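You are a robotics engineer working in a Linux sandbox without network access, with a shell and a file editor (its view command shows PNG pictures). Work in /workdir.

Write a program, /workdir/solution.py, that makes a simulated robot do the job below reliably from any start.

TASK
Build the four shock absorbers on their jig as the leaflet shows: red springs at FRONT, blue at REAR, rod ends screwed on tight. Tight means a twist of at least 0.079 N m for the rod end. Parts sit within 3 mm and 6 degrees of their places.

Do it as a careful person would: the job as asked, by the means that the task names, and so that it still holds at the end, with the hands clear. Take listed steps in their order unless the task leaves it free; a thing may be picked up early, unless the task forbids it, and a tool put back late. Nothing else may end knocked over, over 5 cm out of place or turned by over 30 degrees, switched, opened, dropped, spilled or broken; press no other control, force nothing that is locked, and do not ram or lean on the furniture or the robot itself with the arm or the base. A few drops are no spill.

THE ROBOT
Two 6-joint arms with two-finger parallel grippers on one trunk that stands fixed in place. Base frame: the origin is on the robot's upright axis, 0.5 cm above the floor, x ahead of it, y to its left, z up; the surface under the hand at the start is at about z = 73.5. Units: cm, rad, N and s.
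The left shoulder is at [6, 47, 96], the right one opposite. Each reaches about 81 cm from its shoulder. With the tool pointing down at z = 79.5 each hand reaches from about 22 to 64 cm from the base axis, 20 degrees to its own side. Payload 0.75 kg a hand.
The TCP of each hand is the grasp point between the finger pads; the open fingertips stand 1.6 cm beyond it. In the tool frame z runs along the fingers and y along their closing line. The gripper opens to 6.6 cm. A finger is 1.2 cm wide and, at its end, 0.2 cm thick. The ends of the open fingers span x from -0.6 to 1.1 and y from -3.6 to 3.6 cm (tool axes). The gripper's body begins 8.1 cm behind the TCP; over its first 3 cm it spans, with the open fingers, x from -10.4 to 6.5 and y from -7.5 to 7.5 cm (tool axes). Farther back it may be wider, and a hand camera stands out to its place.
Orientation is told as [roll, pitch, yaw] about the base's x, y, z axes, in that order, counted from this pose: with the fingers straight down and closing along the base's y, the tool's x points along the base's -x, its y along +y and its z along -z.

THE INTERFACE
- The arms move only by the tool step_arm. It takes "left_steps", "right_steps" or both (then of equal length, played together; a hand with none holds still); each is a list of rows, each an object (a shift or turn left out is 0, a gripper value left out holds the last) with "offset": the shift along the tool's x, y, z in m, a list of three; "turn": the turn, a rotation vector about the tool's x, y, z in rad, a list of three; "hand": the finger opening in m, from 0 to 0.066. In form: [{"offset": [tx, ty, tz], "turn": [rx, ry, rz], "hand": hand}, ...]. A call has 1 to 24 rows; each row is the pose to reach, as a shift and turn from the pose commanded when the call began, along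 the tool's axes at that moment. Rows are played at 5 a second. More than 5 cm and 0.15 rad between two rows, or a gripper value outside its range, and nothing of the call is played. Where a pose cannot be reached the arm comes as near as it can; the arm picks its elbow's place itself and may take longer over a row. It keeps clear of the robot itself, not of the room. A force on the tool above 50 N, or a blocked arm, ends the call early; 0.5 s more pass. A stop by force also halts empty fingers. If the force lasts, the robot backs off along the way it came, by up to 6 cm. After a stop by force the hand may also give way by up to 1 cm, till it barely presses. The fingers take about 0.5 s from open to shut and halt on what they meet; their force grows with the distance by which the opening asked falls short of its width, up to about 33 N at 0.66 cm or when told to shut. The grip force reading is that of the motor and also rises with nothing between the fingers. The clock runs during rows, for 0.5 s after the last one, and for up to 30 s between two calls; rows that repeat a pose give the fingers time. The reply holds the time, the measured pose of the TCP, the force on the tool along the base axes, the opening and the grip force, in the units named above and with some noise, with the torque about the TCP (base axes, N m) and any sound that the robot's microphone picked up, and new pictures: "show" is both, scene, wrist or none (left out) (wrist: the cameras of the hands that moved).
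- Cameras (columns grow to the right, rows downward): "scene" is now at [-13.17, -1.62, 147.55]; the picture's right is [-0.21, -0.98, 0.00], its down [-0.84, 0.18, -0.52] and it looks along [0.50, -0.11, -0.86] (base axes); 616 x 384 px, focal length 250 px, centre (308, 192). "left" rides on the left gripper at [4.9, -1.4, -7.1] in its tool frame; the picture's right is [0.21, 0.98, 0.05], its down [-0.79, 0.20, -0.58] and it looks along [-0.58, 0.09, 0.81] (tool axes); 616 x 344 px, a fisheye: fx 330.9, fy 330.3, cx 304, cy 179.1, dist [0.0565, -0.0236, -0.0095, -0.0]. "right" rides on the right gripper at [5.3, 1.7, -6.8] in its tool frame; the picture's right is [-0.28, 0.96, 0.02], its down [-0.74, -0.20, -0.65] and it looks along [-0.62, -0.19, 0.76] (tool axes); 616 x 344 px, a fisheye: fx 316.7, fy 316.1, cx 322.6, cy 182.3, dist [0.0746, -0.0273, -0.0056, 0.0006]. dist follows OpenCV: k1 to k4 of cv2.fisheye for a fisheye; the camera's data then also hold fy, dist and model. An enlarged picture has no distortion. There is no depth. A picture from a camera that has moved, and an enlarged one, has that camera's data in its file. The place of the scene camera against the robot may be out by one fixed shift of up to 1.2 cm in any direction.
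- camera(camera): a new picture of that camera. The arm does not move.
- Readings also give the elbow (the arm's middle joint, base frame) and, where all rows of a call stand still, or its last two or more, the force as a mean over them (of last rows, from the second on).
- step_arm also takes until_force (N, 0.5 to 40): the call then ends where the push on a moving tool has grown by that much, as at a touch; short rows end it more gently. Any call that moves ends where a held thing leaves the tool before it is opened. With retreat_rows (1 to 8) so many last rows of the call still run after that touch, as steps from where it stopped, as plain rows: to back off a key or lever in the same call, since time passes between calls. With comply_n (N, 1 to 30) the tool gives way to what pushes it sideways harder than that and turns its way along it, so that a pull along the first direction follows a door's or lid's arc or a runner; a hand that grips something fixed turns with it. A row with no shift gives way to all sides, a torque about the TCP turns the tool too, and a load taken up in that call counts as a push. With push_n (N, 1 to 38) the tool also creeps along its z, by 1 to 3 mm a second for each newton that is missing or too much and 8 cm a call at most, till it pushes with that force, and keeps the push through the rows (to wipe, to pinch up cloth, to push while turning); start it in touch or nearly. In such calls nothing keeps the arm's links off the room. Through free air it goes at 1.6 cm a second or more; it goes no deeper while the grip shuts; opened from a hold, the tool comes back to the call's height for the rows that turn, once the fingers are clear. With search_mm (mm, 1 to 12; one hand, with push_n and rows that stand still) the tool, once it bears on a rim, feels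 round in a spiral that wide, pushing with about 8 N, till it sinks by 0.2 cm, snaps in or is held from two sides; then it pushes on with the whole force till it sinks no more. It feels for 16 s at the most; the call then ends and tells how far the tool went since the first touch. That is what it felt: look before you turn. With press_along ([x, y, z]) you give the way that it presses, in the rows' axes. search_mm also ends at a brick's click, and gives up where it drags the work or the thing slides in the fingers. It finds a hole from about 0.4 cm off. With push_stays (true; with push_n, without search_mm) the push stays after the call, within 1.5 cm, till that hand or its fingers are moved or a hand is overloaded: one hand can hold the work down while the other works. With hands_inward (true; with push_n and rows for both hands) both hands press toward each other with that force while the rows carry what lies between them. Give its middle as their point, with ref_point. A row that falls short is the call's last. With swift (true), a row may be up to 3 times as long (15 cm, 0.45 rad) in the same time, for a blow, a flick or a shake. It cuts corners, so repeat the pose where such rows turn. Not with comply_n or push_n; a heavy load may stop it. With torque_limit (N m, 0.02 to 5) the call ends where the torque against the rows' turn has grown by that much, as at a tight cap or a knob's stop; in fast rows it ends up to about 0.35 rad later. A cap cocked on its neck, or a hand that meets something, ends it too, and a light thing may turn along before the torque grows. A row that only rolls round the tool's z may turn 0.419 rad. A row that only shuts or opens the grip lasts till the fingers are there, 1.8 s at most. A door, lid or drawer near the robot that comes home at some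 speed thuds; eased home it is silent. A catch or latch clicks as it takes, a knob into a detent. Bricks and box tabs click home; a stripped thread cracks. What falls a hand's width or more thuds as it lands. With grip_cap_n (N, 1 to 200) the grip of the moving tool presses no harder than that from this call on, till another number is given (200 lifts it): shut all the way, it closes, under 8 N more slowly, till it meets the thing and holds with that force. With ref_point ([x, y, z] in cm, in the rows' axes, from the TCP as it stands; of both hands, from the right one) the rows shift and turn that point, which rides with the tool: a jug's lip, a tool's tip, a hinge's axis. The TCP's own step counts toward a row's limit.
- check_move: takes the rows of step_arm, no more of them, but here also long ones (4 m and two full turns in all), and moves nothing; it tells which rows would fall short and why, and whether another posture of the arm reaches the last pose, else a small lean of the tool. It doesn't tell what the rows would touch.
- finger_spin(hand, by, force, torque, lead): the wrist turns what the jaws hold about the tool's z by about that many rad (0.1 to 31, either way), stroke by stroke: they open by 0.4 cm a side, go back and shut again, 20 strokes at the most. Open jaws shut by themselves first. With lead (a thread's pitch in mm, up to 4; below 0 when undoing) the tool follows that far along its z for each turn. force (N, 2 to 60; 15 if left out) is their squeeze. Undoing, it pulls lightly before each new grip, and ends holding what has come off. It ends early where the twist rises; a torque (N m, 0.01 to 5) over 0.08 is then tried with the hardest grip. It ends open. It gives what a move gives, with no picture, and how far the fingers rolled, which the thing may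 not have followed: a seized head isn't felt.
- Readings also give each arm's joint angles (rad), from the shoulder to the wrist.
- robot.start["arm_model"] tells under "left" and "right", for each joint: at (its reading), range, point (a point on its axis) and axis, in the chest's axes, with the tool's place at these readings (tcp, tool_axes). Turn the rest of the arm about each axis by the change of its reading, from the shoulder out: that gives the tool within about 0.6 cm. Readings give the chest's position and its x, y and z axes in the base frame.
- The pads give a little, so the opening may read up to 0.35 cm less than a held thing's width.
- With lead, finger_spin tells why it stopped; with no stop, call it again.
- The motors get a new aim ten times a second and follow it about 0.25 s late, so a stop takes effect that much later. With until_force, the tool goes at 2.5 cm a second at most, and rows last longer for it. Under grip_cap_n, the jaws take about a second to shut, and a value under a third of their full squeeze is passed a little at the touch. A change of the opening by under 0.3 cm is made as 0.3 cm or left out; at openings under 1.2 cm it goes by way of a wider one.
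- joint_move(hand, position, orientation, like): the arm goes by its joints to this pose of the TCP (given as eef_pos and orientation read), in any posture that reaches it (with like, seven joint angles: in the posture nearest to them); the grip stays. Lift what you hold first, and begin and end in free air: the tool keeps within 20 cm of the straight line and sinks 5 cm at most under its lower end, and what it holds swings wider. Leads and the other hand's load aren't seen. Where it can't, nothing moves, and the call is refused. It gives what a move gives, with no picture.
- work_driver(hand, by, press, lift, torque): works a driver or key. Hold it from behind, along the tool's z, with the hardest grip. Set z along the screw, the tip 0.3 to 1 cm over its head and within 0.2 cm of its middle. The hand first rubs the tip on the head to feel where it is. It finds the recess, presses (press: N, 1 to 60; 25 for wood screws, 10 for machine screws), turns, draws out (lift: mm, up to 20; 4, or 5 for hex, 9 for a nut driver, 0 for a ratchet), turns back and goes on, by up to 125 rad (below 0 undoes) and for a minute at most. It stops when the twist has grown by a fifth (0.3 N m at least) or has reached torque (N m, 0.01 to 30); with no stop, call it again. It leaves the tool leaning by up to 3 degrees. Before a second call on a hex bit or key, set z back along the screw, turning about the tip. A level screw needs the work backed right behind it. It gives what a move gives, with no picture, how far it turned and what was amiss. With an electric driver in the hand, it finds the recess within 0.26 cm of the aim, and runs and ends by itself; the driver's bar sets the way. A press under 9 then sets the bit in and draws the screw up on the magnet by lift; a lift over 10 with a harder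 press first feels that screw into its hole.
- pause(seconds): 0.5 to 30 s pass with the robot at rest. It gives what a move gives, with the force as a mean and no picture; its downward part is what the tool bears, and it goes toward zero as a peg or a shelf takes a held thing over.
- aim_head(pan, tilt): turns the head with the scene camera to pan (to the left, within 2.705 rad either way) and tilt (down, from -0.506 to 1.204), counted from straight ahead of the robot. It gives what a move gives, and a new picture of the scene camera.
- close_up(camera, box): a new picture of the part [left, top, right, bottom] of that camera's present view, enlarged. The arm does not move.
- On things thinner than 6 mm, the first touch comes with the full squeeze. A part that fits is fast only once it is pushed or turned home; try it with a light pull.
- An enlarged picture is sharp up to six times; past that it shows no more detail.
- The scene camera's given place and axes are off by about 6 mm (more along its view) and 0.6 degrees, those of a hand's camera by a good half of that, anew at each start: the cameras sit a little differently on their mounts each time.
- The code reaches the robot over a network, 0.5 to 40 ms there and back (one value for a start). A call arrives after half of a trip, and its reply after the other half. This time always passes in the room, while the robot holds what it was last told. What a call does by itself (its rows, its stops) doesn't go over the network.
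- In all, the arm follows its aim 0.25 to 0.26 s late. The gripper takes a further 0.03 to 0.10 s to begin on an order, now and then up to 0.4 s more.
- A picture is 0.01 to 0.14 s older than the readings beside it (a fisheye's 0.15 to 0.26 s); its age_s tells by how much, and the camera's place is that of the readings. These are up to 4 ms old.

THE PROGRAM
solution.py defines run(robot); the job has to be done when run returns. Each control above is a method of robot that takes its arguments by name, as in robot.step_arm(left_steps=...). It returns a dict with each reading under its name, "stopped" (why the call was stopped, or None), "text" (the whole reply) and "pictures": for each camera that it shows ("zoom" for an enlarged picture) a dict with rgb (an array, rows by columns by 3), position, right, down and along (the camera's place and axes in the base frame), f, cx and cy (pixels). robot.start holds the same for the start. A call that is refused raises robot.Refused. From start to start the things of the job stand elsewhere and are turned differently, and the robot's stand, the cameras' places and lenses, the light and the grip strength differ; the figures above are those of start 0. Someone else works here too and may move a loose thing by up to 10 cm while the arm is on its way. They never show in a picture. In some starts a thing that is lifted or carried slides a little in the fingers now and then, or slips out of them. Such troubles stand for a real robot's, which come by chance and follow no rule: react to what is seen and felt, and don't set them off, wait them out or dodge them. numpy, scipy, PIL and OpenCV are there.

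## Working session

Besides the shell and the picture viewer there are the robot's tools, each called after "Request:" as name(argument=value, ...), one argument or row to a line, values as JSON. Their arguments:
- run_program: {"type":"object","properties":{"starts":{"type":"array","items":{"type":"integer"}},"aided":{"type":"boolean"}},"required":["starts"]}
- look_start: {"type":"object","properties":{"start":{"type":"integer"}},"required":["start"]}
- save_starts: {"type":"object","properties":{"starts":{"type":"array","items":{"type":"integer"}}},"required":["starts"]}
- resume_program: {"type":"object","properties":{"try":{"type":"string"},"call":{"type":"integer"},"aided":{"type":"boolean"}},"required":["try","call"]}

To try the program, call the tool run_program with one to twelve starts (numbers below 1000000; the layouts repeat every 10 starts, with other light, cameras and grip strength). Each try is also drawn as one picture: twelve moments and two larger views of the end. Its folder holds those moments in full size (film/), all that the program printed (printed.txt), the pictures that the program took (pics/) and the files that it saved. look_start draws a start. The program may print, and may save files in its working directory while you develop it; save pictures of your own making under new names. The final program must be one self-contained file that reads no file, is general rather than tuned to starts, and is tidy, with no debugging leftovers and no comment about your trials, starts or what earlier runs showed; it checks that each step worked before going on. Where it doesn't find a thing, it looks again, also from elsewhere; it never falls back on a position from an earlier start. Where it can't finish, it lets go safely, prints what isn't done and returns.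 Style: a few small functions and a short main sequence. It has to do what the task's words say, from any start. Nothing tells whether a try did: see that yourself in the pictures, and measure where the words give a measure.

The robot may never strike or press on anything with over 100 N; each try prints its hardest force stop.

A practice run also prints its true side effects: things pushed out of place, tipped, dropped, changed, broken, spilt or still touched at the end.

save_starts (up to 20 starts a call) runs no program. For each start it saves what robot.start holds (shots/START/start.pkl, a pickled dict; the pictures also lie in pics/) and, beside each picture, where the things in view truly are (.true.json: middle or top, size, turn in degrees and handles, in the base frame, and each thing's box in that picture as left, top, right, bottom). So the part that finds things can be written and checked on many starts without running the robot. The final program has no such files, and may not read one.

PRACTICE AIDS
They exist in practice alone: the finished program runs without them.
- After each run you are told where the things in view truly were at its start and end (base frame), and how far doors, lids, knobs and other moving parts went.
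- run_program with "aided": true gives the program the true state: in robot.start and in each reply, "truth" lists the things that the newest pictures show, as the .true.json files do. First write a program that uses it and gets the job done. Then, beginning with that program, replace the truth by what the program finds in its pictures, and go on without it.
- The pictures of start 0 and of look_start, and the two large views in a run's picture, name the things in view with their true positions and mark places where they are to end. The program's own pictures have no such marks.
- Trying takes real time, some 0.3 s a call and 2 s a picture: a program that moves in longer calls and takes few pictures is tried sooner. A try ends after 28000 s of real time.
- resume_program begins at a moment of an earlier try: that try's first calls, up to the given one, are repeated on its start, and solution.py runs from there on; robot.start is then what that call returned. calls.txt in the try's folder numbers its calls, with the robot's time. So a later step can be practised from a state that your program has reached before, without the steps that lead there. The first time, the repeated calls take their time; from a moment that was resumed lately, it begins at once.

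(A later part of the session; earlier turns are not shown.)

Request:
resume_program(
  try="026_start5",
  call=390,
)

```text
start 5: the program ran to its end; ended at 538 s after 37 calls; force stops 0; side effects: sk end2 is still touched; picture: runs/027_start5/film.png
truly, at the start (base frame, cm): damper middle [37.8, 18.1, 79.3], turned -91.0 degrees; preload collar middle [61.2, -32.0, 73.8], turned -27.0 degrees; red coil spring middle [52.8, 29.6, 76.3], turned -86.0 degrees; yellow spring cup middle [28.6, -37.2, 74.0], turned -180.0 degrees; damper middle [43.8, 20.0, 79.3], turned 12.0 degrees; preload collar middle [59.2, -22.4, 73.8], turned 172.0 degrees; red coil spring middle [60.0, 19.4, 76.3], turned -73.0 degrees; yellow spring cup middle [56.8, -45.5, 74.0], turned 34.0 degrees; damper middle [39.7, 12.0, 79.3], turned -165.0 degrees; preload collar middle [61.7, -13.2, 73.8], turned -34.0 degrees; blue coil spring middle [63.1, -4.6, 76.3], turned -110.0 degrees; yellow spring cup middle [33.2, -23.6, 74.0], turned 32.0 degrees; damper middle [45.8, 14.0, 79.3], turned -60.0 degrees; preload collar middle [25.7, -31.5, 73.8], turned 140.0 degrees; blue coil spring middle [51.5, 18.4, 76.3], turned -102.0 degrees; yellow spring cup middle [60.2, -36.7, 74.0], turned -134.0 degrees
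truly, at the end (base frame, cm): damper middle [37.8, 18.1, 79.3], turned -91.0 degrees; preload collar middle [61.2, -32.0, 73.8], turned -27.0 degrees; red coil spring middle [52.8, 29.6, 76.3], turned -86.0 degrees; yellow spring cup middle [28.6, -37.2, 74.0], turned -180.0 degrees; damper middle [49.8, -16.9, 79.7], turned -92.0 degrees; preload collar middle [59.2, -22.4, 73.8], turned 172.0 degrees; red coil spring middle [60.0, 19.4, 76.3], turned -73.0 degrees; yellow spring cup middle [50.1, -17.3, 83.5], turned -57.0 degrees; damper middle [39.7, 12.0, 79.3], turned -165.0 degrees; preload collar middle [61.7, -13.2, 73.8], turned -34.0 degrees; blue coil spring middle [63.1, -4.6, 76.3], turned -110.0 degrees; yellow spring cup middle [33.2, -23.6, 74.0], turned 32.0 degrees; damper middle [45.8, 14.0, 79.3], turned -60.0 degrees; preload collar middle [49.6, -16.6, 77.0], turned -14.0 degrees; blue coil spring middle [49.9, -17.0, 80.4], turned 123.0 degrees; yellow spring cup middle [60.2, -36.7, 74.0], turned -134.0 degrees
open end-cup [ 0.06 -0.02 -0.02] cup [ 0.03  0.04 -0.06] yaw 129.0 tilt 1.0 0.64 0.62 392
 roll -0.04 [-0.01  0.35  0.24] 0.57 32.6 493.9
 roll -0.14 [0.11 0.27 0.32] 0.57 32.8 495.8
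 roll -0.05 [-0.07  0.39  0.15] 0.57 33.1 497.7
 roll -0.08 [ 0.44 -0.19  0.33] 0.57 33.1 499.7
 roll -0.25 [ 0.33 -0.1   0.48] 0.59 33.1 501.6
 roll -0.36 [ 0.3  -0.12  0.57] 0.59 33.4 503.6
open end-cup [ 0.05 -0.04 -0.02] cup [ 0.02  0.06 -0.07] yaw 134.0 tilt 1.0 0.62 0.64 402
 roll -0.40 [-0.02  0.33  0.64] 0.59 33.0 510.9
 roll -0.33 [0.2  0.34 0.6 ] 0.62 33.3 512.8
 roll -0.39 [0.   0.22 0.52] 0.7 32.8 514.8
 roll -0.45 [ 0.23 -0.16  0.64] 1.03 32.7 516.8
 roll -0.49 [ 0.2  -0.09  0.69] 1.38 33.2 518.8
 roll -0.13 [ 0.23 -0.31  0.37] 1.3 33.5 520.8
open end-cup [ 0.29 -0.09 -0.08] cup [ 0.04  0.06 -0.07] yaw 111.0 tilt 1.0 0.62 0.42 415
 roll -0.36 [-0.11  0.25  0.56] 1.4 33.1 528.2
 roll 0.02 [-0.05  0.35  0.14] 1.22 32.7 530.2
 roll 0.08 [-0.12  0.43 -0.01] 0.59 33.0 532.2
 roll -0.60 [ 0.09 -0.15  0.73] 0.86 32.8 534.1
 roll -0.35 [ 0.31 -0.03  0.56] 1.22 33.2 536.1
c(a0,a1,dz,n,**o): arm.follow([moved(T0,dz*UP,-a*UP,axis) for a in np.linspace(a0,a1,n+1)[1:]],False,**o)
                             ~~~~~~~~~~^^^^^^^^^^^^^^^^^^^^^^^^^^^^^^^^^^^^^^^^^^^^^^^^^^^^^^^^^^^^^^^^^^^^^^^^^^^^
  File "solution.py", line 573, in follow
    self.play(rows, aims[-1], **options)
    ~~~~~~~~~^^^^^^^^^^^^^^^^^^^^^^^^^^^
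  File "solution.py", line 557, in play
    self.finish(aim)
    ~~~~~~~~~~~^^^^^
  File "solution.py", line 549, in finish
    raise Setback(f"the {self.side} arm was stopped: {self.reply['stopped']}")
<run_path>.Setback: the right arm was stopped: stopped in row 6 (right hand): the held thing left the tool; the commanded pose is now the measured one

real time 68 cpu 1 sim 538
```

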